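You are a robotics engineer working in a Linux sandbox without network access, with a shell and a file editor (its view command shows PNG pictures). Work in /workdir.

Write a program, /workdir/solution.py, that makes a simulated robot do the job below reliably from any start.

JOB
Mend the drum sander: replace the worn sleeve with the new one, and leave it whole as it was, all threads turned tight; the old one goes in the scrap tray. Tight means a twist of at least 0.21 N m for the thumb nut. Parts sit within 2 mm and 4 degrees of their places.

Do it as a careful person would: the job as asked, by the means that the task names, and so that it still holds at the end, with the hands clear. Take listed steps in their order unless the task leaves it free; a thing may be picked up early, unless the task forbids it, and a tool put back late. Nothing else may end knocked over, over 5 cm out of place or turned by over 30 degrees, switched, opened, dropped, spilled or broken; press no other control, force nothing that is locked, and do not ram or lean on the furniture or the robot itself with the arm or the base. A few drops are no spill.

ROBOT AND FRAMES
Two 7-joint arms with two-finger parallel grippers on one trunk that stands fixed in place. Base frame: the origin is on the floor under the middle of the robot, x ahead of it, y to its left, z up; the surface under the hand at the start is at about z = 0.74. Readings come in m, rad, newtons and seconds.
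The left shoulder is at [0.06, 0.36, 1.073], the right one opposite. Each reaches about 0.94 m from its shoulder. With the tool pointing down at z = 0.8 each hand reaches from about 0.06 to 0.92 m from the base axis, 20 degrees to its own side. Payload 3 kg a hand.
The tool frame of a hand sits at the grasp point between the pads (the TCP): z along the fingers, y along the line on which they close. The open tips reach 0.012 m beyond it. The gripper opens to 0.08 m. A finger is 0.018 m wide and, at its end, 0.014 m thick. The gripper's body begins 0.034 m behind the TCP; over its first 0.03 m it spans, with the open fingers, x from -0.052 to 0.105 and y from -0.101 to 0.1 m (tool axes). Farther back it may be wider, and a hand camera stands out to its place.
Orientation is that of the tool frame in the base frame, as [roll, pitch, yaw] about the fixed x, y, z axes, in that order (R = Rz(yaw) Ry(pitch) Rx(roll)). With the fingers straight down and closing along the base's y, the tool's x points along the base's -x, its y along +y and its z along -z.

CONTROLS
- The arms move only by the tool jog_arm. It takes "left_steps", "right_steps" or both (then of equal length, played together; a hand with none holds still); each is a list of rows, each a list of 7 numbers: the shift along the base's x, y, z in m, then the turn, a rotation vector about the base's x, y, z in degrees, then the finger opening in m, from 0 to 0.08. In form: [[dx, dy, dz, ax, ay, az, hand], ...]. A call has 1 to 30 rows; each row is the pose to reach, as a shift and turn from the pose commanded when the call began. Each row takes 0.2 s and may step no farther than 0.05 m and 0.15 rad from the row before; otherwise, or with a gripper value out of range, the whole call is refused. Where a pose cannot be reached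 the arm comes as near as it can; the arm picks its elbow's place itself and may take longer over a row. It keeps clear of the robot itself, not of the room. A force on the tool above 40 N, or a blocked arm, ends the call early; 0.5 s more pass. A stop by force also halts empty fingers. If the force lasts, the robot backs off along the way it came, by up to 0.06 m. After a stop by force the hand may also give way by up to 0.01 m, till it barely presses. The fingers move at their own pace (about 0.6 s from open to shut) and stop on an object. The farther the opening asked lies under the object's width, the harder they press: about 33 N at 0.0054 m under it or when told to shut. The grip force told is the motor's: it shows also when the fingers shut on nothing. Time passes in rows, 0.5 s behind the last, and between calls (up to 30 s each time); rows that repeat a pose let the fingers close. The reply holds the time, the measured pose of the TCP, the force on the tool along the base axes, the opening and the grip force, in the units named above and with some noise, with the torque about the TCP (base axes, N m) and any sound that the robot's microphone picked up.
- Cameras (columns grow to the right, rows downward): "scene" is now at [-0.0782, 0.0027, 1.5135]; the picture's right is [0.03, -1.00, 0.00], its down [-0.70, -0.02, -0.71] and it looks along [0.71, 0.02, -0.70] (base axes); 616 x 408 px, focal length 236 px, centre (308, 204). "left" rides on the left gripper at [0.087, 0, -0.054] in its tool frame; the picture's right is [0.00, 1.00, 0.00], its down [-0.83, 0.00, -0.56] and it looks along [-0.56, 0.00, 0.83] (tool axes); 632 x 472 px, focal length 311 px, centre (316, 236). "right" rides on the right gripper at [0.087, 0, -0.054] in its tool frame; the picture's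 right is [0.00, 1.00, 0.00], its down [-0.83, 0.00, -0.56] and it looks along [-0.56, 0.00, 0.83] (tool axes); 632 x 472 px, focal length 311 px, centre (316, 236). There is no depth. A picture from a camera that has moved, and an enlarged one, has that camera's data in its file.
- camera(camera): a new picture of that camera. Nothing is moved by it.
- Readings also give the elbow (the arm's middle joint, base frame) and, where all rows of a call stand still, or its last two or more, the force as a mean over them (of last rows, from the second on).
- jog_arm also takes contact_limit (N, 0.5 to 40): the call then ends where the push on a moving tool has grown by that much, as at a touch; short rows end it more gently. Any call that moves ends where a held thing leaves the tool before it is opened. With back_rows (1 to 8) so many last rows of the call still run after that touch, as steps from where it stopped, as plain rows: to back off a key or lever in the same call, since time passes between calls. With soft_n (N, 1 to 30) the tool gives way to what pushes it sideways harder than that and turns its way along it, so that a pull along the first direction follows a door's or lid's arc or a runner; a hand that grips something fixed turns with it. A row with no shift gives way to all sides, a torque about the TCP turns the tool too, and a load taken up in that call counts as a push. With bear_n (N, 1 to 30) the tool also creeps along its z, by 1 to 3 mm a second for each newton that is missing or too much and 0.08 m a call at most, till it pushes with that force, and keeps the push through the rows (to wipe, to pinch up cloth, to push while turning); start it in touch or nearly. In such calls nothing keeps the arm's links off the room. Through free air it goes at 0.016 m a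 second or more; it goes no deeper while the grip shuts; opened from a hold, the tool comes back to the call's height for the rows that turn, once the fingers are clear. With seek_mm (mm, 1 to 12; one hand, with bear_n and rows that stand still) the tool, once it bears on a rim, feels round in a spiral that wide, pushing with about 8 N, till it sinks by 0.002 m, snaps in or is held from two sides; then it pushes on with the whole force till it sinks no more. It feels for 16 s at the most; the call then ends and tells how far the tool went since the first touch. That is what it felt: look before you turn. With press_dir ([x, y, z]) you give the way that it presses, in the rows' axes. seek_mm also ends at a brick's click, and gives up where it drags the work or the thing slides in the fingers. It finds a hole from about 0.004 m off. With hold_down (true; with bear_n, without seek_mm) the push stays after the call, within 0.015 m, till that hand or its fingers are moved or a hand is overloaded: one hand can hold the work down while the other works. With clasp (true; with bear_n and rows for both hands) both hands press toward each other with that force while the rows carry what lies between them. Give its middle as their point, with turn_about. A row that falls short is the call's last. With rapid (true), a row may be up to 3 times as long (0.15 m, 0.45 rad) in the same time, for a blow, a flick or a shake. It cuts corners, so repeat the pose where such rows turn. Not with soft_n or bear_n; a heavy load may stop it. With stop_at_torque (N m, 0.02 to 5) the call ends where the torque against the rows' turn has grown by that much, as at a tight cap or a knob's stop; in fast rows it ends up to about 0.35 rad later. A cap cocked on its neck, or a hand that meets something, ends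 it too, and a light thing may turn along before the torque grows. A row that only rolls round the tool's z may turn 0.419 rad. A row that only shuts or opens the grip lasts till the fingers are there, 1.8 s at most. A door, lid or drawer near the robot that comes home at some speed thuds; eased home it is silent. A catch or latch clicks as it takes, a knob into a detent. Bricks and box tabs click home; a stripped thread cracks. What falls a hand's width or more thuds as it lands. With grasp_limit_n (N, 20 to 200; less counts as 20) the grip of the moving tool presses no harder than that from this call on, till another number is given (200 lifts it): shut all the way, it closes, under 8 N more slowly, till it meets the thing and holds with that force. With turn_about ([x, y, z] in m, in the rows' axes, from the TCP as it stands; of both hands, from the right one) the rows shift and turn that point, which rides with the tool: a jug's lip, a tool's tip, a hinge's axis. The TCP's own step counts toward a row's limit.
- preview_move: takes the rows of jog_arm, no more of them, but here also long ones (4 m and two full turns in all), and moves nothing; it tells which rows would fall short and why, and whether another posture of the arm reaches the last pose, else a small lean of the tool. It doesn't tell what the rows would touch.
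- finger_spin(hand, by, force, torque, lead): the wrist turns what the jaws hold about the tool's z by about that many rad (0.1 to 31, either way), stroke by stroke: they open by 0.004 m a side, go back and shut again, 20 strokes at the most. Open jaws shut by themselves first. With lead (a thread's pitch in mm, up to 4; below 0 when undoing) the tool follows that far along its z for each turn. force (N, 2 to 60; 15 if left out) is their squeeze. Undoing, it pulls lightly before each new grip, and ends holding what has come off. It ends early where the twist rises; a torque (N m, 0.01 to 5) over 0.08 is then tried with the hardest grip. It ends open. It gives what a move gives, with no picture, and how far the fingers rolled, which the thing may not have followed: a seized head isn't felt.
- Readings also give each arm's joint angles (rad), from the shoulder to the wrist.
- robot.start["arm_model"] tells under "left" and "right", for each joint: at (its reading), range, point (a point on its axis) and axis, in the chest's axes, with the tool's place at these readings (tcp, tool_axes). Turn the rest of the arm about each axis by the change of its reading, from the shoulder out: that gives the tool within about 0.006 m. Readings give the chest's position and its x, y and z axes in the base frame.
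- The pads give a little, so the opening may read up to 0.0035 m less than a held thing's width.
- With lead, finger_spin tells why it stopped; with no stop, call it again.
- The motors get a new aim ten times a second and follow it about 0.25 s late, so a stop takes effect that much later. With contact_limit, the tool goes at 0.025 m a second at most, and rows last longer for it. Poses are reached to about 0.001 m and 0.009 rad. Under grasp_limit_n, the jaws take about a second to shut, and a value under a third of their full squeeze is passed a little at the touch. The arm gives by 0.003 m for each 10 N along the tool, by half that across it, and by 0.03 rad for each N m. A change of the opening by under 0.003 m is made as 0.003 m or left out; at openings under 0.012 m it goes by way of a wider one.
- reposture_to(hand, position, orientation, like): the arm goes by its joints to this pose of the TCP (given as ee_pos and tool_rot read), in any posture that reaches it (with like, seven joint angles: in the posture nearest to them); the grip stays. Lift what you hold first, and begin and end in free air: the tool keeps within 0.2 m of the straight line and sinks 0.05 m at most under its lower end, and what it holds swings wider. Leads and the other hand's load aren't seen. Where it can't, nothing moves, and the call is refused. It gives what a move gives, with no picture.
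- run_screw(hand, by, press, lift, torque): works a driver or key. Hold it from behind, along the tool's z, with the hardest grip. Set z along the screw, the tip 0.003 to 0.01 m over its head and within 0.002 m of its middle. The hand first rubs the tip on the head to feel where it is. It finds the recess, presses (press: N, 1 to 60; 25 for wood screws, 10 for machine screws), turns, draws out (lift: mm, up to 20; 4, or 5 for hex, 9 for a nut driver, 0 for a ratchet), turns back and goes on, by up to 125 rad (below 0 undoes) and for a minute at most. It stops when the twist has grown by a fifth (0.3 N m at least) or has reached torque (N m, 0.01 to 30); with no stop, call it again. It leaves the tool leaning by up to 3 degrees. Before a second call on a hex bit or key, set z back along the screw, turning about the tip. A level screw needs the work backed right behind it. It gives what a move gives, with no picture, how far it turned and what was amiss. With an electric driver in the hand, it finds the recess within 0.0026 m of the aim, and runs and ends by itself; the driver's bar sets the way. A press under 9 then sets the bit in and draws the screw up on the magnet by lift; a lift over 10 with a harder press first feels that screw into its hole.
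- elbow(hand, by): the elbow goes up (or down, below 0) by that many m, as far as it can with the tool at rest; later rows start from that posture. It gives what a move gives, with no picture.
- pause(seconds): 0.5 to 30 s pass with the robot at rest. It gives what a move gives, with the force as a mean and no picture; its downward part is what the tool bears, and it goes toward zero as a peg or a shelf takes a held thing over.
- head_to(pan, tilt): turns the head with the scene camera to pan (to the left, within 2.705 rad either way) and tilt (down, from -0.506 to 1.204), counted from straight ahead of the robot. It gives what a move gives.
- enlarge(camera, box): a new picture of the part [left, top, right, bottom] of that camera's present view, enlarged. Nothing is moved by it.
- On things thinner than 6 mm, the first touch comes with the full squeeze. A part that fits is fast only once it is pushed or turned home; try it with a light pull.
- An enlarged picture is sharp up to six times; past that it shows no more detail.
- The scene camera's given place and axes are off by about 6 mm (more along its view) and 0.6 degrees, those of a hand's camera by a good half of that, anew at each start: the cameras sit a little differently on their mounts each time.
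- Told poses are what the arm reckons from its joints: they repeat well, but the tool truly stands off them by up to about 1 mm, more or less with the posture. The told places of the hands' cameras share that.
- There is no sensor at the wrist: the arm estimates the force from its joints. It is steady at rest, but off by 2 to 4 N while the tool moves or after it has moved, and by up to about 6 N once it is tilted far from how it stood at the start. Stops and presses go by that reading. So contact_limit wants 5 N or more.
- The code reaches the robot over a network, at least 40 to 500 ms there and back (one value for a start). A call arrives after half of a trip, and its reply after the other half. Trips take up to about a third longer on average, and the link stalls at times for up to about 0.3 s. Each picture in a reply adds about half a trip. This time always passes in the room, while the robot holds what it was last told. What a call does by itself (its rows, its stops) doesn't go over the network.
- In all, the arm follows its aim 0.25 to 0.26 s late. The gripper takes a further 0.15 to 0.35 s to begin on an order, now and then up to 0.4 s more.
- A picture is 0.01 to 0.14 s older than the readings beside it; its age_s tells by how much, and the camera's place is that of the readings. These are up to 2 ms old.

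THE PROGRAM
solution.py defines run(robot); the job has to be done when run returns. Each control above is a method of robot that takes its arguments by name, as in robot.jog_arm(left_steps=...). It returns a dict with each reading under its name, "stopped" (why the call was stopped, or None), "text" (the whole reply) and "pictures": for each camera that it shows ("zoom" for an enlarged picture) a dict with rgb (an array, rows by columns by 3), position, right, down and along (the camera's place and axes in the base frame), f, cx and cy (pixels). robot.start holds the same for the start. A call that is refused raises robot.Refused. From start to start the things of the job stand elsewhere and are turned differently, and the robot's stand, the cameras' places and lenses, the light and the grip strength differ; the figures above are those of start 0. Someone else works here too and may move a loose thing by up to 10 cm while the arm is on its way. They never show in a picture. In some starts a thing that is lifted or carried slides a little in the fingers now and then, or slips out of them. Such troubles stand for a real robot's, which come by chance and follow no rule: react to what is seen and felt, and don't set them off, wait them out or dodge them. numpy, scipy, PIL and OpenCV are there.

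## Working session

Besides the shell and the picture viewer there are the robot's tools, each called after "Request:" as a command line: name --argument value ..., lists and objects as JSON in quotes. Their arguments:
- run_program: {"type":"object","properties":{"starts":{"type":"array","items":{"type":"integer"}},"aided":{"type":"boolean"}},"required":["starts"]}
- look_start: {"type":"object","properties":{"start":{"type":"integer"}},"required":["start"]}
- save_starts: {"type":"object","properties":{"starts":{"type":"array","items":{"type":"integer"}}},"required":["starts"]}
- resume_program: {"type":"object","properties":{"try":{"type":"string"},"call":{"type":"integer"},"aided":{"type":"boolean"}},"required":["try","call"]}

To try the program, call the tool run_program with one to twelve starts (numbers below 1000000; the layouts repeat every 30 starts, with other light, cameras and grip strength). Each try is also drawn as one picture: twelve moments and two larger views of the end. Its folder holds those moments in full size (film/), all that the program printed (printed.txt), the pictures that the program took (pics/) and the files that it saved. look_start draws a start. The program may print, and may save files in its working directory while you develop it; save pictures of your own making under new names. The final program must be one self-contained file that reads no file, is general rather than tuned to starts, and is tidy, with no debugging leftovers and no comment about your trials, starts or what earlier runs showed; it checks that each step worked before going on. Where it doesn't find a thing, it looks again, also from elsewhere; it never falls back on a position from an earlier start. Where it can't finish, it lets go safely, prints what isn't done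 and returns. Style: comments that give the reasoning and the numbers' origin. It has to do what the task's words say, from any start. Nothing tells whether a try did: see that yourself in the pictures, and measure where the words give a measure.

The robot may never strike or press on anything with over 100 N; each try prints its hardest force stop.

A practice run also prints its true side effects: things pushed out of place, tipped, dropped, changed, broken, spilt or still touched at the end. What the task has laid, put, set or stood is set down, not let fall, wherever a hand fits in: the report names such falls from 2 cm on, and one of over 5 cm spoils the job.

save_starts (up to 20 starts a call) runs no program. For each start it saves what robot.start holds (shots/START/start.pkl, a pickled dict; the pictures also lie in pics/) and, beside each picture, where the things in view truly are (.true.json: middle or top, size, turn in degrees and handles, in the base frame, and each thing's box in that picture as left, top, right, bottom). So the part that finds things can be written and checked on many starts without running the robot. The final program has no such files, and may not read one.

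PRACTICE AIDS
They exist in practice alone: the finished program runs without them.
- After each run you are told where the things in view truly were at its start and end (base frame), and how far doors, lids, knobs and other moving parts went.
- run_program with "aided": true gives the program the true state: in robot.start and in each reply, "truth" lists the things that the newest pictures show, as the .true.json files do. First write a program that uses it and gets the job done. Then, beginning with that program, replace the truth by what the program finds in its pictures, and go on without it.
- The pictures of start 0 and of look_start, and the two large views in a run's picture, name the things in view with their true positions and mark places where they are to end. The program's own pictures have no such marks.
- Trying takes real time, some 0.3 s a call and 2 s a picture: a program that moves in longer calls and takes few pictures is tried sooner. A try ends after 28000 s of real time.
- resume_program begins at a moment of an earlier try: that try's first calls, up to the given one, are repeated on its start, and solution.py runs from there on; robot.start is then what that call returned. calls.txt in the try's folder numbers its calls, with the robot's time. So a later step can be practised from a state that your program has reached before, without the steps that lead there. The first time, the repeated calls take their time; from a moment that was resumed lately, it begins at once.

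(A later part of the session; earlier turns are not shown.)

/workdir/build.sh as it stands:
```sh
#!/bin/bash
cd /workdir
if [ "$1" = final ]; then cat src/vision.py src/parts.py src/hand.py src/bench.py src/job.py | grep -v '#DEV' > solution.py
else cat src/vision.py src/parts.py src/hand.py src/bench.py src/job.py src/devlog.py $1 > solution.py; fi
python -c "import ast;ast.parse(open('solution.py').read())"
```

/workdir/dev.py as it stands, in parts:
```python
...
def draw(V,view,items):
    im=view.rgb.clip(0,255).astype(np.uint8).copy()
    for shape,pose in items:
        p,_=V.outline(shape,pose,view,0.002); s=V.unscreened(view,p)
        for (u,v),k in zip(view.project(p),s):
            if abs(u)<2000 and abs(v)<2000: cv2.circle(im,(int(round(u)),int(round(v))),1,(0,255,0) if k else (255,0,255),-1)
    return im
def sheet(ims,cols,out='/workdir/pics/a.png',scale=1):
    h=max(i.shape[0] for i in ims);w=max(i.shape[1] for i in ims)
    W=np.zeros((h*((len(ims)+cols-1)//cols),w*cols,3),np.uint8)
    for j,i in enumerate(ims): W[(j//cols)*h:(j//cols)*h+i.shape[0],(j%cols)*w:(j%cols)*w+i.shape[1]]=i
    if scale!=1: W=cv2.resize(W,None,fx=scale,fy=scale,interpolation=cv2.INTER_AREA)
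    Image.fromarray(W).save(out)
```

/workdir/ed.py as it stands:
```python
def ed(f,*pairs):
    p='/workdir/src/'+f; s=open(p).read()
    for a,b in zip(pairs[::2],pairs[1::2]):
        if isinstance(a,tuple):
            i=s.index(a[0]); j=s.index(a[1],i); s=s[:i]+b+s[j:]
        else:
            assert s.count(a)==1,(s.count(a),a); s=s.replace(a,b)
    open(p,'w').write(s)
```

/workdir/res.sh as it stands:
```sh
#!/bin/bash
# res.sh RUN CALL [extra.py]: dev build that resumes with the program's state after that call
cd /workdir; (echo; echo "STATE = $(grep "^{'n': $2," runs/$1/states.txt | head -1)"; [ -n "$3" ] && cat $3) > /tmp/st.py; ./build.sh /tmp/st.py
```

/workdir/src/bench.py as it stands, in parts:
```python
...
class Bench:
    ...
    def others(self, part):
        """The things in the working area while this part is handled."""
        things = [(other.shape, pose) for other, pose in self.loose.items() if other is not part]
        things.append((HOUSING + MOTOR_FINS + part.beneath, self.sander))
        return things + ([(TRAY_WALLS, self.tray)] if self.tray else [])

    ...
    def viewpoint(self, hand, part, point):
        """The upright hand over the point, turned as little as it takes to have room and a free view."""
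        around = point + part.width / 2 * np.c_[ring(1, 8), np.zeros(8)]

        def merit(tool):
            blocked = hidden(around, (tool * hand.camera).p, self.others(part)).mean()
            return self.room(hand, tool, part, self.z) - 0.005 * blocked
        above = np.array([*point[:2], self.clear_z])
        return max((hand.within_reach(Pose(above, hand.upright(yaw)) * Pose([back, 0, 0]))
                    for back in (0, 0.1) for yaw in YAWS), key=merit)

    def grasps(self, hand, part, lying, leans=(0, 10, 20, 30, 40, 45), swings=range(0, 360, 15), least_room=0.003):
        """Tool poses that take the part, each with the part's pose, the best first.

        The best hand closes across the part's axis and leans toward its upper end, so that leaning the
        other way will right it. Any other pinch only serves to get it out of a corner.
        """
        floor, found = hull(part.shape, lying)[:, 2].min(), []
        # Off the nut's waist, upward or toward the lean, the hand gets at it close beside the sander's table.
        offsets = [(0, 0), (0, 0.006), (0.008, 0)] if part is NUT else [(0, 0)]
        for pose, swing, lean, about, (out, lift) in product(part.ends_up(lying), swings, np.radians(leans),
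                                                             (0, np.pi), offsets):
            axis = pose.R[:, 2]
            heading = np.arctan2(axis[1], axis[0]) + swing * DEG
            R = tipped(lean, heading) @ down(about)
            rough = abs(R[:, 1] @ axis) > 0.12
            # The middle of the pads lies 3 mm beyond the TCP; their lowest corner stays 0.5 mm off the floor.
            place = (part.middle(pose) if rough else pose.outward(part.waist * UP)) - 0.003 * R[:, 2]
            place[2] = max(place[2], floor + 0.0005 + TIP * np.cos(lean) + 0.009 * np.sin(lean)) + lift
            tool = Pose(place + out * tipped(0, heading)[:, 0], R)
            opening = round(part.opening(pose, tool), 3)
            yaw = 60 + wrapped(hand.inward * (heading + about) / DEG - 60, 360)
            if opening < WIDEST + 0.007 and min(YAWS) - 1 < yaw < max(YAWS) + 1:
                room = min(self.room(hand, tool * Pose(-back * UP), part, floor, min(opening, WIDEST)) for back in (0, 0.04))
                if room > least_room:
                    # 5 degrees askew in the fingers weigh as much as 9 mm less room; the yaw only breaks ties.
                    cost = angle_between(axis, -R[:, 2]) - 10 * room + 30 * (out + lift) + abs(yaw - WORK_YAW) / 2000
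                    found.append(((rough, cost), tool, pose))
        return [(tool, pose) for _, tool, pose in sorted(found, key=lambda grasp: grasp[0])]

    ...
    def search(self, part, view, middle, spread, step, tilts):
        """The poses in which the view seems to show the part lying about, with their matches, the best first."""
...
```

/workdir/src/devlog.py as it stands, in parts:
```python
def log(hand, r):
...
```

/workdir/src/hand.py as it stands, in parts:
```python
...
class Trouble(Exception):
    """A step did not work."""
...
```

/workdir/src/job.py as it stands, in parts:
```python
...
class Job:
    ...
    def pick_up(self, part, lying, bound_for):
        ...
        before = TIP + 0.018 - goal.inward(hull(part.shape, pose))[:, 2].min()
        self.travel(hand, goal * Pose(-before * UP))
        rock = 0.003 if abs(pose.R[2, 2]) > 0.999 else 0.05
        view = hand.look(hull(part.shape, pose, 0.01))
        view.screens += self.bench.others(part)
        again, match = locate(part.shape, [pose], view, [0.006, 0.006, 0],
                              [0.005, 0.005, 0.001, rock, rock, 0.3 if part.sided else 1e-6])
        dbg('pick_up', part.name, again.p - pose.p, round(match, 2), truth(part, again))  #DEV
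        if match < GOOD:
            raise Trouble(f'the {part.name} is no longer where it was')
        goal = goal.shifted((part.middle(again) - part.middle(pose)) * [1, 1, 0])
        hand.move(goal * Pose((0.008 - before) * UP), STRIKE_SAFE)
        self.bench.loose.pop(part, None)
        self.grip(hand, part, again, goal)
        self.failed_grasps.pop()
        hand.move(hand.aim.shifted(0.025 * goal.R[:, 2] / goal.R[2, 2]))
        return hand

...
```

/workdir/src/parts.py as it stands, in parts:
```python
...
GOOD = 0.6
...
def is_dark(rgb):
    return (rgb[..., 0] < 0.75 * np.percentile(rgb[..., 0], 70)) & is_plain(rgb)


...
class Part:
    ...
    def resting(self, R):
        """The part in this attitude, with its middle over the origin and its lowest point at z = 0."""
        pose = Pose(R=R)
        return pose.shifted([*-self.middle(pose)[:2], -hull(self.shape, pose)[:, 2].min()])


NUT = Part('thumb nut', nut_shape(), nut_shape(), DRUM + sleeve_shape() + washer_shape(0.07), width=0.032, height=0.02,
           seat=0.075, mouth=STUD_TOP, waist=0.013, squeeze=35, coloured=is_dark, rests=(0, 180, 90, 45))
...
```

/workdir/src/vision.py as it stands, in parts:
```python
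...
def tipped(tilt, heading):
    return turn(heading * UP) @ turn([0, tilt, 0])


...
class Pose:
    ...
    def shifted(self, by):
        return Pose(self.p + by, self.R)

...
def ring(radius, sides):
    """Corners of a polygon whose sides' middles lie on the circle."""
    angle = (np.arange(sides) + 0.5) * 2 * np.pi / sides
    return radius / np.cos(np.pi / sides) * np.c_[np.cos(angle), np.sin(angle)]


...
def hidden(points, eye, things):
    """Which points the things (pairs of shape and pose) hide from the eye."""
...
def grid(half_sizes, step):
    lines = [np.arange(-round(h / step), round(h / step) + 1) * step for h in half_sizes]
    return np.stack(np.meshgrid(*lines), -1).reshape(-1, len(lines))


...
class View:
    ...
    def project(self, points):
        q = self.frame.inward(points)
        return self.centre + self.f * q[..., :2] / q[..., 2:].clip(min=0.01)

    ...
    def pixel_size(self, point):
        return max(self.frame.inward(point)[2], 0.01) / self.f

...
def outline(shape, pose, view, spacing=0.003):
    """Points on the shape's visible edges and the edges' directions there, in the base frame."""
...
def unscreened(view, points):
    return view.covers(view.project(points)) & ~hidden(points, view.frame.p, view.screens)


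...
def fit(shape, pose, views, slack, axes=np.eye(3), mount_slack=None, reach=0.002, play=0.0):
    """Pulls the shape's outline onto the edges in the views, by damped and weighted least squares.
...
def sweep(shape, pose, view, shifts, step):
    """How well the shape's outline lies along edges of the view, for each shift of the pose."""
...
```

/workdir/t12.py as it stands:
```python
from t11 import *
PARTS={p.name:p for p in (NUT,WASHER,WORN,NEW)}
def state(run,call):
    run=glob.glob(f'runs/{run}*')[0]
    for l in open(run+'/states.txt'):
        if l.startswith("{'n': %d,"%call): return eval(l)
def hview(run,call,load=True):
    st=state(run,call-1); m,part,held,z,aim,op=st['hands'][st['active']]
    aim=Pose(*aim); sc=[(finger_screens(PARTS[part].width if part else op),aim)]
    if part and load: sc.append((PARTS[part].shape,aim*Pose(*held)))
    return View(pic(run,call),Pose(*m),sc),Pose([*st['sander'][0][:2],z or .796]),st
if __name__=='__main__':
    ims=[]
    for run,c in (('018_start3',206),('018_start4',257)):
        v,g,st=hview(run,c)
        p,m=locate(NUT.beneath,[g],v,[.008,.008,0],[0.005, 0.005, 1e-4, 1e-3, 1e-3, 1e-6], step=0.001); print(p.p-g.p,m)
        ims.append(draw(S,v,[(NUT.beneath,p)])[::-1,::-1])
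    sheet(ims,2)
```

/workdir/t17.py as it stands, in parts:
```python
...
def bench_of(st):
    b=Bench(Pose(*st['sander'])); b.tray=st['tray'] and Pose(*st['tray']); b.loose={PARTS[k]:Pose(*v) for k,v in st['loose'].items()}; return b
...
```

Request:
resume_program --try "runs/024_start5" --call 752 --aided true

```text
start 5: the program ran to its end; ended at 2033 s after 102 calls; force stops 0; side effects: none; picture: runs/027_start5/film.png
truly, at the start (base frame, m): new sleeve middle [0.514, -0.158, 0.775], turned -62.0 degrees; clamp washer middle [0.65, 0.045, 0.868], turned -90.0 degrees; thumb nut middle [0.65, 0.045, 0.881], turned -90.0 degrees; worn sleeve middle [0.65, 0.045, 0.831], turned -90.0 degrees; scrap tray top [0.62, 0.315, 0.744], turned -90.0 degrees; mailer leaflet middle [0.833, -0.345, 0.873], turned 90.0 degrees; scrap tray middle [0.62, 0.315, 0.755], turned -90.0 degrees; drum sander middle [0.677, 0.045, 0.813], turned -90.0 degrees
truly, at the end (base frame, m): new sleeve middle [0.649, 0.045, 0.831], turned -101.0 degrees; clamp washer middle [0.65, 0.046, 0.868], turned -90.0 degrees; thumb nut middle [0.62, -0.051, 0.755], turned -1.0 degrees; worn sleeve middle [0.621, 0.315, 0.779], turned -45.0 degrees; scrap tray top [0.62, 0.315, 0.744], turned -90.0 degrees; drum sander middle [0.676, 0.045, 0.813], turned -90.0 degrees; white mailer tuck flap middle [0.847, 0.075, 0.741], turned to -0.0 degrees (shut 90.0, open 0.0); mailer leaflet middle [0.833, -0.345, 0.873], turned 90.0 degrees; white mailer left lid wing middle [0.926, -0.027, 0.741], turned to 0.0 degrees (shut 90.0, open 0.0); white mailer lid middle [0.928, 0.075, 0.741], turned to -0.0 degrees (shut 90.0, open 0.0); scrap tray middle [0.62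, 0.315, 0.755], turned -90.0 degrees
truly, parts that move: white mailer tuck flap turns from 90 (shut) to 0 (open) degrees: -0 at the start, -0 to -0 on the way, -0 at the end; white mailer left lid wing turns from 90 (shut) to 0 (open) degrees: 0 at the start, 0 to 0 on the way, 0 at the end; white mailer lid turns from 90 (shut) to 0 (open) degrees: -0 at the start, -0 to -0 on the way, -0 at the end; white mailer right lid wing turns from 90 (shut) to 0 (open) degrees: 0 at the start, 0 to 0 on the way, 0 at the end; white mailer left back ear turns from 90 (shut) to 0 (open) degrees: 0 at the start, 0 to 0 on the way, 0 at the end; white mailer back wall turns from 90 (shut) to 0 (open) degrees: -0 at the start, -0 to -0 on the way, -0 at the end; white mailer right back ear turns from 90 (shut) to 0 (open) degrees: 0 at the start, 0 to 0 on the way, 0 at the end; white mailer left outer wall turns from 90 (shut) to 0 (open) degrees: 0 at the start, 0 to 0 on the way, 0 at the end
Done: the new sleeve is on, the thumb nut is tight, and the worn sleeve is in the scrap tray.
```

```bash
cd /workdir; grep -E "search|TROUBLE|RESULT|DROP|pick_up |preview" runs/027_start5/log.txt | sed 's/truth.*//; s/), (.*//' | cut -c1-150 | head -80
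```

```text
[760] search thumb nut [([0.664, 0.369, 0.759], 89, 0.74
[762] search thumb nut [([0.636, 0.344, 0.759], 89, 0.3
[764] search thumb nut [([0.625, 0.059, 0.809], 106, 0.28
[766] search thumb nut [([0.625, 0.065, 0.808], 76, 0.29
[767] search thumb nut [([0.664, 0.369, 0.759], 91, 0.85
[769] search thumb nut [([0.574, 0.367, 0.76], 88, 0.32
[771] search thumb nut [([0.596, 0.047, 0.807], 95, 0.58
[772] search thumb nut [([0.73, -0.454, 0.754], 46, 0.62
[774] search thumb nut [([0.717, -0.488, 0.753], 49, 0.34
[775] search thumb nut [([0.565, 0.391, 0.756], 89, 0.69
[778] search thumb nut [([0.57, 0.358, 0.76], 88, 0.3
[780] search thumb nut [([0.635, 0.274, 0.759], 90, 0.33
[783] search thumb nut [([0.772, 0.012, 0.755], 92, 0.82
[788] search thumb nut [([0.771, 0.011, 0.756], 86, 0.57
[790] search thumb nut [([0.619, -0.051, 0.756], 75, 0.49
[792] search thumb nut [([0.618, -0.049, 0.759], 101, 0.7
[794] search thumb nut [([0.785, 0.061, 0.755], 89, 0.9
[798] search thumb nut [([0.767, 0.076, 0.752], 12, 0.28
[802] search thumb nut [([0.717, 0.067, 0.802], 0, 0.28
[806] search thumb nut [([0.748, 0.099, 0.756], 76, 0.62
[810] search thumb nut [([0.563, -0.032, 0.755], 91, 0.14
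[815] search thumb nut [([0.716, -0.04, 0.81], 102, 0.48
[820] search thumb nut [([0.774, -0.009, 0.755], 76, 0.31
[824] search thumb nut [([0.725, 0.066, 0.809], 105, 0.41
[826] search thumb nut [([0.571, 0.135, 0.802], 180, 0.14
[828] search thumb nut [([0.609, 0.141, 0.807], 89, 0.34
[830] search thumb nut [([0.682, 0.141, 0.756], 90, 0.28
[834] search thumb nut [([0.725, 0.114, 0.807], 91, 0.43
[838] search thumb nut [([0.719, 0.063, 0.806], 43, 0.4
[844] pick_up thumb nut [-0.006 -0.006  0.   ] 0.0 
[844] TROUBLE the thumb nut is no longer where it was
[848] search thumb nut [([0.619, -0.051, 0.755], 90, 0.86
[853] pick_up thumb nut [-0.0045  0.      0.    ] 0.0 
[853] TROUBLE the thumb nut is no longer where it was
[854] RESULT False 95
```

```bash
cd /workdir && awk -F'[][]' '$2>=850 && $2<=852' runs/027_start5/log.txt | cut -c1-220; ./build.sh; python - <<'E'
from t17 import *
sheet([pic('027',c)['rgb'][::-1,::-1] for c in (790,792,848,853)],2)
E
```

```text
[850] 2024 l follow<move<travel [0.618, -0.0773, 0.9663] lean [29.1 -0.9] yaw -88 F [-2.5, -0.9, 1.7] Mz -0.29 gap 0.046 0.1 
[851] 2025 l follow<move<travel [0.6185, -0.0782, 0.9665] lean [29.8 -0.7] yaw -91 F [-1.3, -1.8, 1.9] Mz -0.07 gap 0.046 0.0 
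[852] 2030 l follow<move<travel [0.6186, -0.0781, 0.7916] lean [29.8 -0.8] yaw -91 F [-2.1, -2.0, 2.5] Mz -0.11 gap 0.046 0.2 
```

View /workdir/pics/a.png

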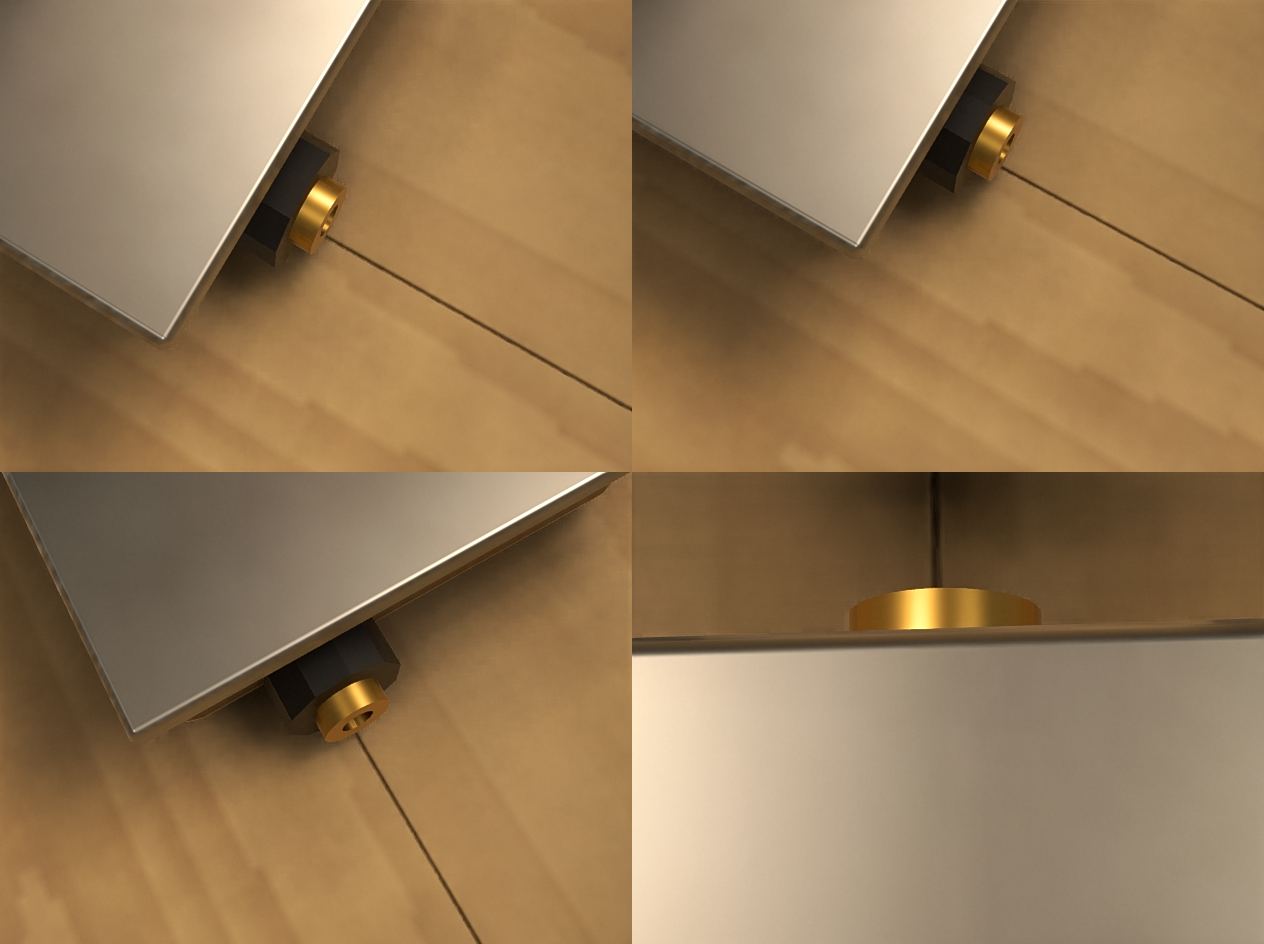

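```bash
cd /workdir && python - <<'E'
from ed import ed
ed('job.py',
"""        if match < GOOD:
            raise Trouble(f'the {part.name} is no longer where it was')
""","""        if match < GOOD:
            if unscreened(view, outline(part.shape, pose, view)[0]).mean() > 0.7:
                raise Trouble(f'the {part.name} is no longer where it was')
            again = pose    # Something hides it from this side; the grip will tell whether it is there.
""")
ed('bench.py',"- 0.005 * blocked","- 0.015 * blocked")
E
(echo "PART=NUT; SEED=5; COUNT=8"; cat x_drop.py) > /tmp/x.py; ./res.sh 027_start5 845 /tmp/x.py
```

```text
(no output)
```

Request:
resume_program --try "runs/027_start5" --call 845 --aided true

```text
start 5: the program ran to its end; ended at 2262 s after 78 calls; force stops 0; side effects: none; picture: runs/028_start5/film.png
truly, at the start (base frame, m): new sleeve middle [0.514, -0.158, 0.775], turned -62.0 degrees; clamp washer middle [0.65, 0.045, 0.868], turned -90.0 degrees; thumb nut middle [0.65, 0.045, 0.881], turned -90.0 degrees; worn sleeve middle [0.65, 0.045, 0.831], turned -90.0 degrees; scrap tray top [0.62, 0.315, 0.744], turned -90.0 degrees; mailer leaflet middle [0.833, -0.345, 0.873], turned 90.0 degrees; scrap tray middle [0.62, 0.315, 0.755], turned -90.0 degrees; drum sander middle [0.677, 0.045, 0.813], turned -90.0 degrees
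truly, at the end (base frame, m): new sleeve middle [0.649, 0.045, 0.831], turned -101.0 degrees; clamp washer middle [0.65, 0.046, 0.868], turned -90.0 degrees; thumb nut middle [0.62, -0.051, 0.755], turned -1.0 degrees; worn sleeve middle [0.621, 0.315, 0.779], turned -45.0 degrees; scrap tray top [0.62, 0.315, 0.744], turned -90.0 degrees; scrap tray middle [0.62, 0.315, 0.755], turned -90.0 degrees; drum sander middle [0.676, 0.045, 0.813], turned -90.0 degrees; sander leaflet middle [0.881, 0.437, 0.873], turned -94.0 degrees; white mailer tuck flap middle [0.847, 0.075, 0.741], turned to -0.0 degrees (shut 90.0, open 0.0); white mailer right lid wing middle [0.926, 0.178, 0.741], turned to 0.0 degrees (shut 90.0, open 0.0)
truly, parts that move: white mailer tuck flap turns from 90 (shut) to 0 (open) degrees: -0 at the start, -0 to -0 on the way, -0 at the end; white mailer left lid wing turns from 90 (shut) to 0 (open) degrees: 0 at the start, 0 to 0 on the way, 0 at the end; white mailer lid turns from 90 (shut) to 0 (open) degrees: -0 at the start, -0 to -0 on the way, -0 at the end; white mailer right lid wing turns from 90 (shut) to 0 (open) degrees: 0 at the start, 0 to 0 on the way, 0 at the end; white mailer left back ear turns from 90 (shut) to 0 (open) degrees: 0 at the start, 0 to 0 on the way, 0 at the end; white mailer back wall turns from 90 (shut) to 0 (open) degrees: -0 at the start, -0 to -0 on the way, -0 at the end; white mailer right back ear turns from 90 (shut) to 0 (open) degrees: 0 at the start, 0 to 0 on the way, 0 at the end; white mailer left outer wall turns from 90 (shut) to 0 (open) degrees: 0 at the start, 0 to 0 on the way, 0 at the end
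Done: the new sleeve is on, the thumb nut is tight, and the worn sleeve is in the scrap tray.
```

```bash
cd /workdir; grep -E "search|TROUBLE|RESULT|DROP|pick_up |preview" runs/028_start5/log.txt | sed 's/truth.*//; s/), (.*//' | cut -c1-150 | head -120 | paste - -
```

```text
[854] search thumb nut [([0.619, -0.051, 0.755], 90, 0.85	[855] TROUBLE no hand gets at the thumb nut
[858] search thumb nut [([0.619, -0.051, 0.756], 74, 0.5	[859] search thumb nut [([0.792, 0.009, 0.755], 91, 0.97
[861] search thumb nut [([0.787, 0.02, 0.755], 90, 0.33	[865] search thumb nut [([0.573, 0.262, 0.759], 95, 0.62
[867] search thumb nut [([0.62, 0.055, 0.807], 91, 0.29	[868] search thumb nut [([0.664, 0.37, 0.759], 89, 0.78
[870] search thumb nut [([0.66, 0.369, 0.754], 0, 0.32	[872] search thumb nut [([0.58, 0.135, 0.755], 91, 0.65
[874] search thumb nut [([0.597, 0.142, 0.754], 43, 0.22	[875] search thumb nut [([0.738, -0.181, 0.754], 91, 0.46
[876] search thumb nut [([0.664, 0.369, 0.76], 88, 0.69	[878] search thumb nut [([0.576, 0.375, 0.761], 105, 0.32
[881] search thumb nut [([0.619, -0.052, 0.755], 87, 0.79	[884] search thumb nut [([0.619, -0.051, 0.756], 75, 0.45
[886] search thumb nut [([0.603, 0.148, 0.753], 45, 0.57	[888] search thumb nut [([0.564, -0.034, 0.755], 91, 0.15
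[893] search thumb nut [([0.634, -0.051, 0.754], 45, 0.42	[898] search thumb nut [([0.793, -0.009, 0.756], 76, 0.32
[902] search thumb nut [([0.728, 0.065, 0.802], 0, 0.31	[904] search thumb nut [([0.568, 0.135, 0.802], 0, 0.15
[906] search thumb nut [([0.599, 0.151, 0.755], 90, 0.27	[908] search thumb nut [([0.68, 0.143, 0.753], 45, 0.25
[912] search thumb nut [([0.711, 0.12, 0.807], 64, 0.37	[916] search thumb nut [([0.727, 0.07, 0.807], 91, 0.43
[922] pick_up thumb nut [ 0.0055 -0.0032 -0.0001] 0.19 	[922] TROUBLE the thumb nut is no longer where it was
[923] RESULT False 71	
```

```bash
cd /workdir && ./build.sh; python - <<'E'
from t17 import *
ims=[]
for c in (858,884,893):
    v,g,st=hview('028',c); b=bench_of(st); v.screens+=b.others(NUT)
    P=NUT.resting(tipped(np.pi/2,np.pi/2)).shifted([0.6195,-0.051,0.74])
    sh=grid([.004,.004,0],.002)
    print(sweep(NUT.shape,P,v,sh,.002).max(), unscreened(v,outline(NUT.shape,P,v)[0]).mean(), hidden(np.array([[0.6195,-0.051,0.755]]),v.frame.p,v.screens))
    q,m=fit(NUT.shape,P,[v],[.005,.005,.002,.1,.1,1]); print(m)
    px=v.project(np.array([0.6195,-0.051,0.75])).astype(int); patch=int(0.7*NUT.width/v.pixel_size(P.p)); print('tint',cv2.blur(is_dark(v.rgb).astype(np.float32),(patch,patch))[px[1],px[0]])
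    ims+=[draw(S,v,[(NUT.shape,q)])[::-1,::-1]]
sheet(ims,3)
E
```

```text
0.07549831610850072 0.8431372549019608 [False]
0.7720285058021545
tint 0.7389204
0.15189432235774258 0.8349514563106796 [False]
0.7974709272384644
tint 0.7511678
0.4173274904601731 0.9313725490196079 [False]
0.862949788570404
tint 0.85239977
```

View /workdir/pics/a.png

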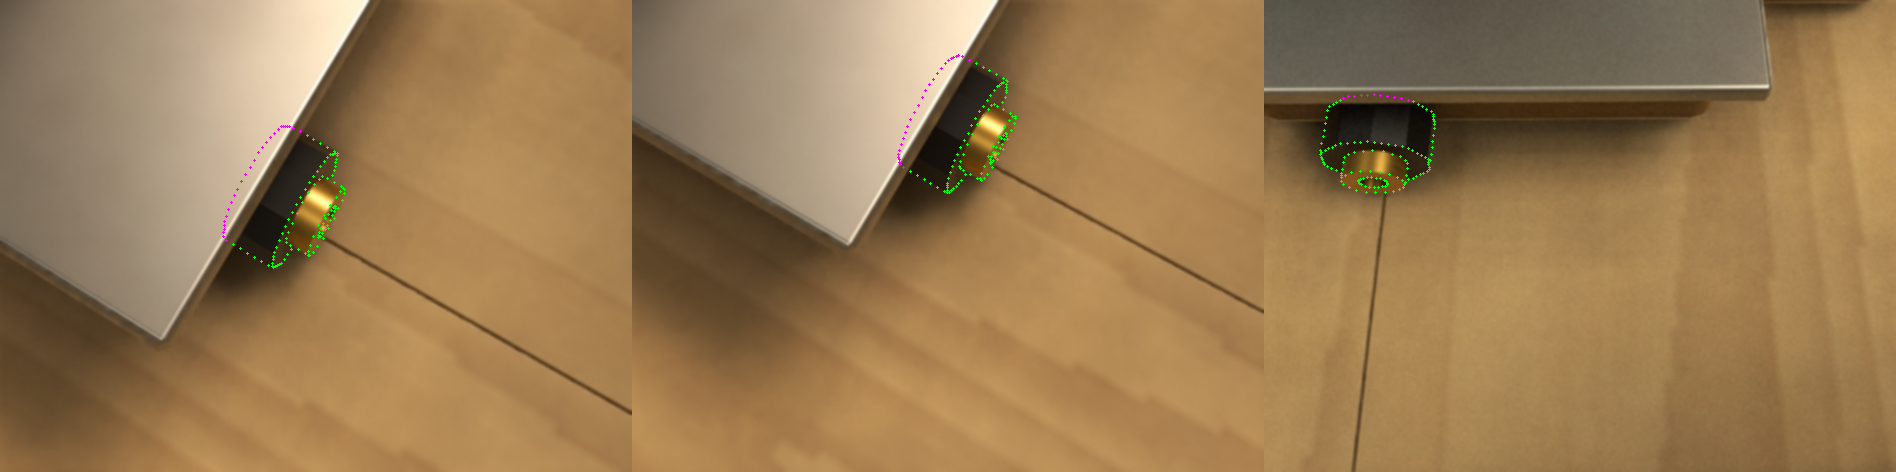

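```bash
cd /workdir && python - <<'E'
from ed import ed
ed('bench.py',"around = point + part.width / 2 * np.c_[ring(1, 8), np.zeros(8)]","around = point + grid([part.width / 2, part.width / 2, 0], 0.002)",
"least_room=0.003","least_room=0.002")
E
./build.sh
```

```text
(no output)
```

Request:
run_program --starts '[1,3,6,9,10,11]' --aided true

```text
start 1: the program ran to its end; ended at 909 s after 282 calls; force stops 0; side effects: none; picture: runs/029_start1/film.png
truly, at the start (base frame, m): new sleeve middle [0.505, -0.29, 0.775], turned -58.0 degrees; clamp washer middle [0.65, -0.005, 0.868], turned -90.0 degrees; thumb nut middle [0.65, -0.005, 0.881], turned -90.0 degrees; worn sleeve middle [0.65, -0.005, 0.831], turned -90.0 degrees; scrap tray top [0.62, 0.265, 0.744], turned -90.0 degrees; drum sander middle [0.677, -0.005, 0.813], turned -90.0 degrees; scrap tray middle [0.62, 0.265, 0.755], turned -90.0 degrees; mailer leaflet middle [0.833, -0.395, 0.873], turned 90.0 degrees
truly, at the end (base frame, m): new sleeve middle [0.649, -0.005, 0.831], turned -157.0 degrees; clamp washer middle [0.65, -0.005, 0.868], turned -87.0 degrees; thumb nut middle [0.65, -0.005, 0.881], turned -164.0 degrees; worn sleeve middle [0.62, 0.264, 0.779], turned -45.0 degrees; scrap tray top [0.62, 0.265, 0.744], turned -90.0 degrees; scrap tray middle [0.62, 0.265, 0.755], turned -90.0 degrees
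truly, parts that move: white mailer tuck flap turns from 90 (shut) to 0 (open) degrees: -0 at the start, -0 to -0 on the way, -0 at the end; white mailer lid turns from 90 (shut) to 0 (open) degrees: -0 at the start, -0 to -0 on the way, -0 at the end; white mailer left lid wing turns from 90 (shut) to 0 (open) degrees: 0 at the start, 0 to 0 on the way, 0 at the end; white mailer right lid wing turns from 90 (shut) to 0 (open) degrees: 0 at the start, 0 to 0 on the way, 0 at the end; white mailer back wall turns from 90 (shut) to 0 (open) degrees: -0 at the start, -0 to -0 on the way, -0 at the end; white mailer left back ear turns from 90 (shut) to 0 (open) degrees: 0 at the start, 0 to 0 on the way, 0 at the end; white mailer right back ear turns from 90 (shut) to 0 (open) degrees: 0 at the start, 0 to 0 on the way, 0 at the end
Trouble: the new sleeve has slid in the fingers
Done: the new sleeve is on, the thumb nut is tight, and the worn sleeve is in the scrap tray.

start 3: the program ran to its end; ended at 795 s after 251 calls; force stops 0; side effects: none; picture: runs/029_start3/film.png
truly, at the start (base frame, m): new sleeve middle [0.602, -0.228, 0.775], turned -164.0 degrees; clamp washer middle [0.7, -0.055, 0.868], turned -90.0 degrees; thumb nut middle [0.7, -0.055, 0.881], turned -90.0 degrees; worn sleeve middle [0.7, -0.055, 0.831], turned -90.0 degrees; scrap tray top [0.67, 0.215, 0.744], turned -90.0 degrees; drum sander middle [0.727, -0.055, 0.813], turned -90.0 degrees; scrap tray middle [0.67, 0.215, 0.755], turned -90.0 degrees
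truly, at the end (base frame, m): new sleeve middle [0.7, -0.055, 0.831], turned -166.0 degrees; clamp washer middle [0.699, -0.055, 0.868], turned -24.0 degrees; thumb nut middle [0.699, -0.055, 0.881], turned -173.0 degrees; worn sleeve middle [0.662, 0.215, 0.779], turned -60.0 degrees; scrap tray top [0.67, 0.215, 0.744], turned -90.0 degrees; scrap tray middle [0.67, 0.215, 0.755], turned -90.0 degrees
truly, parts that move: white mailer tuck flap turns from 90 (shut) to 0 (open) degrees: -0 at the start, -0 to -0 on the way, -0 at the end; white mailer lid turns from 90 (shut) to 0 (open) degrees: -0 at the start, -0 to -0 on the way, -0 at the end; white mailer left lid wing turns from 90 (shut) to 0 (open) degrees: 0 at the start, 0 to 0 on the way, 0 at the end; white mailer right lid wing turns from 90 (shut) to 0 (open) degrees: 0 at the start, 0 to 0 on the way, 0 at the end; white mailer back wall turns from 90 (shut) to 0 (open) degrees: -0 at the start, -0 to -0 on the way, -0 at the end; white mailer left back ear turns from 90 (shut) to 0 (open) degrees: 0 at the start, 0 to 0 on the way, 0 at the end; white mailer right back ear turns from 90 (shut) to 0 (open) degrees: 0 at the start, 0 to 0 on the way, 0 at the end
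Done: the new sleeve is on, the thumb nut is tight, and the worn sleeve is in the scrap tray.

start 6: the program ran to its end; ended at 914 s after 307 calls; force stops 0; side effects: none; picture: runs/029_start6/film.png
truly, at the start (base frame, m): new sleeve middle [0.488, -0.222, 0.775], turned -91.0 degrees; clamp washer middle [0.65, -0.055, 0.868], turned -90.0 degrees; thumb nut middle [0.65, -0.055, 0.881], turned -90.0 degrees; worn sleeve middle [0.65, -0.055, 0.831], turned -90.0 degrees; scrap tray top [0.62, 0.215, 0.744], turned -90.0 degrees; scrap tray middle [0.62, 0.215, 0.755], turned -90.0 degrees; drum sander middle [0.677, -0.055, 0.813], turned -90.0 degrees; sander leaflet middle [0.831, 0.339, 0.873], turned -89.0 degrees
truly, at the end (base frame, m): new sleeve middle [0.649, -0.056, 0.831], turned -88.0 degrees; clamp washer middle [0.65, -0.055, 0.868], turned -70.0 degrees; thumb nut middle [0.65, -0.055, 0.881], turned 165.0 degrees; worn sleeve middle [0.62, 0.215, 0.779], turned -59.0 degrees; scrap tray top [0.62, 0.215, 0.744], turned -90.0 degrees; scrap tray middle [0.62, 0.215, 0.755], turned -90.0 degrees
truly, parts that move: white mailer tuck flap turns from 90 (shut) to 0 (open) degrees: -0 at the start, -0 to -0 on the way, -0 at the end; white mailer lid turns from 90 (shut) to 0 (open) degrees: -0 at the start, -0 to -0 on the way, -0 at the end; white mailer left lid wing turns from 90 (shut) to 0 (open) degrees: 0 at the start, 0 to 0 on the way, 0 at the end; white mailer right lid wing turns from 90 (shut) to 0 (open) degrees: 0 at the start, 0 to 0 on the way, 0 at the end; white mailer back wall turns from 90 (shut) to 0 (open) degrees: -0 at the start, -0 to -0 on the way, -0 at the end; white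 mailer left back ear turns from 90 (shut) to 0 (open) degrees: 0 at the start, 0 to 0 on the way, 0 at the end; white mailer right back ear turns from 90 (shut) to 0 (open) degrees: 0 at the start, 0 to 0 on the way, 0 at the end
Trouble: stopped in row 19 (right hand): the held thing left the tool; the commanded pose is now the measured one
Done: the new sleeve is on, the thumb nut is tight, and the worn sleeve is in the scrap tray.

start 9: the program ran to its end; ended at 868 s after 243 calls; force stops 0; side effects: none; picture: runs/029_start9/film.png
truly, at the start (base frame, m): new sleeve middle [0.532, -0.209, 0.775], turned -63.0 degrees; clamp washer middle [0.7, -0.005, 0.868], turned -90.0 degrees; thumb nut middle [0.7, -0.005, 0.881], turned -90.0 degrees; worn sleeve middle [0.7, -0.005, 0.831], turned -90.0 degrees; scrap tray top [0.67, 0.265, 0.744], turned -90.0 degrees; scrap tray middle [0.67, 0.265, 0.755], turned -90.0 degrees; sander leaflet middle [0.854, 0.389, 0.873], turned -93.0 degrees; drum sander middle [0.727, -0.005, 0.813], turned -90.0 degrees
truly, at the end (base frame, m): new sleeve middle [0.699, -0.005, 0.831], turned -57.0 degrees; clamp washer middle [0.699, -0.004, 0.868], turned -67.0 degrees; thumb nut middle [0.699, -0.004, 0.881], turned -166.0 degrees; worn sleeve middle [0.67, 0.265, 0.779], turned -60.0 degrees; scrap tray top [0.67, 0.265, 0.744], turned -90.0 degrees; scrap tray middle [0.67, 0.265, 0.755], turned -90.0 degrees
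truly, parts that move: white mailer tuck flap turns from 90 (shut) to 0 (open) degrees: -0 at the start, -0 to -0 on the way, -0 at the end; white mailer lid turns from 90 (shut) to 0 (open) degrees: -0 at the start, -0 to -0 on the way, -0 at the end; white mailer left lid wing turns from 90 (shut) to 0 (open) degrees: 0 at the start, 0 to 0 on the way, 0 at the end; white mailer right lid wing turns from 90 (shut) to 0 (open) degrees: 0 at the start, 0 to 0 on the way, 0 at the end; white mailer back wall turns from 90 (shut) to 0 (open) degrees: -0 at the start, -0 to -0 on the way, -0 at the end; white mailer left back ear turns from 90 (shut) to 0 (open) degrees: 0 at the start, 0 to 0 on the way, 0 at the end; white mailer right back ear turns from 90 (shut) to 0 (open) degrees: 0 at the start, 0 to 0 on the way, 0 at the end
Done: the new sleeve is on, the thumb nut is tight, and the worn sleeve is in the scrap tray.

start 10: the program ran to its end; ended at 840 s after 285 calls; force stops 0; side effects: none; picture: runs/029_start10/film.png
truly, at the start (base frame, m): new sleeve middle [0.685, -0.17, 0.775], turned 104.0 degrees; clamp washer middle [0.7, -0.005, 0.868], turned -90.0 degrees; thumb nut middle [0.7, -0.005, 0.881], turned -90.0 degrees; worn sleeve middle [0.7, -0.005, 0.831], turned -90.0 degrees; scrap tray top [0.67, 0.265, 0.744], turned -90.0 degrees; scrap tray middle [0.67, 0.265, 0.755], turned -90.0 degrees; mailer leaflet middle [0.883, -0.395, 0.873], turned 90.0 degrees; drum sander middle [0.727, -0.005, 0.813], turned -90.0 degrees
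truly, at the end (base frame, m): new sleeve middle [0.699, -0.005, 0.831], turned 24.0 degrees; clamp washer middle [0.7, -0.005, 0.868], turned -122.0 degrees; thumb nut middle [0.7, -0.005, 0.881], turned 180.0 degrees; worn sleeve middle [0.674, 0.265, 0.779], turned -45.0 degrees; scrap tray top [0.67, 0.265, 0.744], turned -90.0 degrees; scrap tray middle [0.67, 0.265, 0.755], turned -90.0 degrees
truly, parts that move: white mailer tuck flap turns from 90 (shut) to 0 (open) degrees: -0 at the start, -0 to -0 on the way, -0 at the end; white mailer lid turns from 90 (shut) to 0 (open) degrees: -0 at the start, -0 to -0 on the way, -0 at the end; white mailer left lid wing turns from 90 (shut) to 0 (open) degrees: 0 at the start, 0 to 0 on the way, 0 at the end; white mailer right lid wing turns from 90 (shut) to 0 (open) degrees: 0 at the start, 0 to 0 on the way, 0 at the end; white mailer back wall turns from 90 (shut) to 0 (open) degrees: -0 at the start, -0 to -0 on the way, -0 at the end; white mailer left back ear turns from 90 (shut) to 0 (open) degrees: 0 at the start, 0 to 0 on the way, 0 at the end; white mailer right back ear turns from 90 (shut) to 0 (open) degrees: 0 at the start, 0 to 0 on the way, 0 at the end
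Trouble: the clamp washer is no longer where it was
Done: the new sleeve is on, the thumb nut is tight, and the worn sleeve is in the scrap tray.

start 11: the program ran to its end; ended at 810 s after 250 calls; force stops 0; side effects: none; picture: runs/029_start11/film.png
truly, at the start (base frame, m): new sleeve middle [0.623, -0.246, 0.775], turned 64.0 degrees; clamp washer middle [0.7, -0.055, 0.868], turned -90.0 degrees; thumb nut middle [0.7, -0.055, 0.881], turned -90.0 degrees; worn sleeve middle [0.7, -0.055, 0.831], turned -90.0 degrees; scrap tray top [0.67, 0.215, 0.744], turned -90.0 degrees; scrap tray middle [0.67, 0.215, 0.755], turned -90.0 degrees
truly, at the end (base frame, m): new sleeve middle [0.7, -0.055, 0.831], turned 64.0 degrees; clamp washer middle [0.7, -0.055, 0.868], turned 111.0 degrees; thumb nut middle [0.699, -0.055, 0.881], turned -121.0 degrees; worn sleeve middle [0.669, 0.215, 0.779], turned -57.0 degrees; scrap tray top [0.67, 0.215, 0.744], turned -90.0 degrees; scrap tray middle [0.67, 0.215, 0.755], turned -90.0 degrees
truly, parts that move: white mailer tuck flap turns from 90 (shut) to 0 (open) degrees: -0 at the start, -0 to -0 on the way, -0 at the end; white mailer lid turns from 90 (shut) to 0 (open) degrees: -0 at the start, -0 to -0 on the way, -0 at the end; white mailer left lid wing turns from 90 (shut) to 0 (open) degrees: 0 at the start, 0 to 0 on the way, 0 at the end; white mailer right lid wing turns from 90 (shut) to 0 (open) degrees: 0 at the start, 0 to 0 on the way, 0 at the end; white mailer back wall turns from 90 (shut) to 0 (open) degrees: -0 at the start, -0 to -0 on the way, -0 at the end; white mailer left back ear turns from 90 (shut) to 0 (open) degrees: 0 at the start, 0 to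 0 on the way, 0 at the end; white mailer right back ear turns from 90 (shut) to 0 (open) degrees: 0 at the start, 0 to 0 on the way, 0 at the end
Done: the new sleeve is on, the thumb nut is tight, and the worn sleeve is in the scrap tray.
```

```bash
cd /workdir; cat > marg.py <<'E'
import sys,re,glob,collections
D=collections.defaultdict(list)
for pat in sys.argv[1:]:
  for f in sorted(glob.glob(f'runs/{pat}*/log.txt')):
    r=f.split('/')[1].replace('_start','s')
    for l in open(f):
        n=l[1:l.index(']')] if l[0]=='[' else ''
        m=re.match(r'\[\d+\] +(see_load \w+|pick_up \w+|on_spindle \w+|spindle|stud|near|overlook|sander|tray|calibrated)',l)
        if m:
            s=l.split('truth')[0]; s=re.sub(r'\[[^\]]*\]','',s).split(); D[m[1]].append((float(s[-1]),r+':'+n))
        m=re.match(r'\[\d+\] search (\w+) \w+ \[\(\[[^\]]*\], \d+, ([\d.]+)',l)
        if m: D['search '+m[1]].append((float(m[2]),r+':'+n))
        m=re.search(r' F (\[[^\]]*\])',l)
        if m: D['-force'].append((-round(sum(x*x for x in eval(m[1]))**.5),r+':'+n))
for k,v in sorted(D.items()):
    v.sort(); print(f'{k:17}',len(v),'med',v[len(v)//2][0],' '.join(f'{a}@{b}' for a,b in v[:5]))
E
python marg.py 029; grep -n -B4 TROUBLE runs/029_start{1,6,10}/log.txt | cut -c18-230
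```

```text
-force            1192 med -2 -7@029s11:184 -6@029s10:221 -6@029s3:189 -6@029s9:152 -5@029s10:84
calibrated        12 med 0.9 0.8@029s9:40 0.85@029s1:23 0.85@029s3:40 0.87@029s11:40 0.89@029s11:23
near              48 med 0.9 0.83@029s1:12 0.83@029s3:34 0.84@029s11:32 0.85@029s11:12 0.86@029s10:29
on_spindle clamp  12 med 0.87 0.77@029s11:87 0.81@029s11:188 0.83@029s3:90 0.84@029s9:80 0.85@029s3:193
on_spindle new    6 med 0.98 0.96@029s6:170 0.98@029s11:164 0.98@029s1:195 0.98@029s3:168 0.98@029s9:156
on_spindle thumb  54 med 0.94 0.84@029s11:235 0.89@029s6:297 0.9@029s11:243 0.91@029s1:259 0.91@029s9:228
on_spindle worn   6 med 0.99 0.97@029s11:112 0.97@029s6:118 0.98@029s9:108 0.99@029s10:117 0.99@029s1:115
overlook          12 med 0.79 0.76@029s3:10 0.77@029s10:27 0.77@029s1:27 0.77@029s3:27 0.77@029s6:10
pick_up clamp     8 med 0.88 0.08@029s10:176 0.82@029s3:175 0.84@029s6:178 0.87@029s9:164 0.88@029s11:171
pick_up new       7 med 0.97 0.95@029s11:142 0.97@029s1:176 0.97@029s3:147 0.97@029s6:148 0.98@029s1:144
pick_up thumb     8 med 0.95 0.85@029s1:232 0.92@029s6:230 0.93@029s3:201 0.93@029s6:250 0.95@029s11:196
sander            6 med 0.82 0.78@029s9:8 0.79@029s10:8 0.81@029s6:8 0.82@029s11:8 0.87@029s1:8
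search clamp      16 med 0.86 0.13@029s10:179 0.83@029s6:113 0.83@029s6:175 0.84@029s10:180 0.85@029s11:107
search new        26 med 0.98 0.89@029s6:100 0.89@029s6:41 0.9@029s6:76 0.91@029s10:41 0.92@029s9:68
search thumb      16 med 0.94 0.25@029s6:223 0.79@029s6:224 0.89@029s6:247 0.9@029s3:85 0.91@029s3:198
search worn       6 med 0.98 0.96@029s11:135 0.96@029s1:136 0.97@029s9:130 0.98@029s10:139 0.98@029s3:139
see_load clamp    26 med 0.94 0.84@029s6:107 0.85@029s9:97 0.86@029s6:186 0.86@029s9:170 0.88@029s1:208
see_load new      16 med 0.94 0.3@029s1:155 0.92@029s9:149 0.93@029s11:150 0.93@029s1:156 0.93@029s1:183
see_load thumb    28 med 0.93 0.87@029s6:265 0.88@029s11:209 0.88@029s6:75 0.89@029s10:247 0.89@029s10:75
see_load worn     12 med 0.94 0.91@029s3:124 0.92@029s1:131 0.93@029s10:134 0.93@029s11:129 0.93@029s1:123
spindle           19 med 0.9 0.63@029s1:154 0.68@029s1:242 0.8@029s11:208 0.82@029s3:215 0.85@029s10:246
stud              12 med 0.79 0.21@029s6:192 0.29@029s1:242 0.35@029s9:176 0.53@029s11:208 0.75@029s3:185
tray              37 med 0.89 0.54@029s6:142 0.6@029s3:129 0.63@029s6:100 0.63@029s6:114 0.63@029s6:41
og.txt-154-[153] 502 r follow<travel<find_spindle [0.6501, -0.0042, 0.9711] lean [-0.4 -0.1] yaw 46 F [0.2, -0.8, -0.5] Mz -0.03 gap 0.0419 18.9 
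og.txt-155-[154] spindle [ 0.6502 -0.0052  0.796 ] [-0.0002 -0.0005  0.    ] 0.63
og.txt-156-[155] see_load new sleeve [ 0.0045 -0.0018  0.0559] [-0.146   0.1475] 0.3 truth [0.645, -0.011, 0.927] tilt 2 err [ 3.3  2.4 23.2]
og.txt-157-[156] see_load new sleeve [ 0.0093 -0.0016  0.079 ] [-1.6172  0.9326] 0.93 truth [0.645, -0.011, 0.927] tilt 2 err [ 0.1 -0.1  0.1]
og.txt:158:[156] TROUBLE the new sleeve has slid in the fingers

og.txt-219-[215] 590 r shut<grip<pick_up [0.6204, -0.2894, 0.757] lean [-0.4 -0. ] yaw 22 F [-0.9, 0.5, 0.9] Mz -0.12 gap 0.0312 31.7 
og.txt-220-[216] 591 r follow<move<pick_up [0.6205, -0.2895, 0.7818] lean [-0.4 -0. ] yaw 22 F [-0.7, -0.3, -1.1] Mz -0.05 gap 0.0312 32.3 
og.txt-221-[217] see_load thumb nut [0.0002 0.0001 0.0166] [ 0.1012 -0.4275] 0.95 truth [0.62, -0.289, 0.775] tilt 0 err [ 0.3 -0.6  0.2]
og.txt-222-[218] 596 r follow<travel<find_spindle [0.6325, -0.1857, 0.8556] lean [-0.3  0.3] yaw 32 F [-2.6, -1.0, -1.6] Mz -0.11 gap 0.0151 0.1 ['stopped in row 19 (right hand): the held thing left the tool; the 
og.txt:223:[218] TROUBLE stopped in row 19 (right hand): the held thing left the tool; the commanded pose is now the measured one

log.txt-175-[172] search clamp washer [([0.591, -0.199, 0.743], 0, 0.88), ([0.579, -0.2, 0.743], 0, 0.17), ([0.57, -0.158, 0.743], 0, 0.13)] truth [0.591, -0.2, 0.742] tilt 0 err [-0.1  1.   1.1]
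log.txt-176-[174] 502 r follow<move<travel [0.5902, -0.1985, 0.9675] lean [0.2 0.1] yaw 38 F [0.5, 0.7, 1.4] Mz -0.05 gap 0.0581 0.1 
log.txt-177-[175] 507 r follow<move<travel [0.5903, -0.198, 0.7756] lean [0.2 0.1] yaw 38 F [-0.1, 1.0, -0.5] Mz 0.08 gap 0.0581 0.1 
log.txt-178-[176] pick_up clamp washer [-0.0058  0.0003 -0.0001] 0.08 truth [0.653, -0.135, 0.742] tilt 0 err [-67.9 -63.8   1. ]
log.txt:179:[176] TROUBLE the clamp washer is no longer where it was
```

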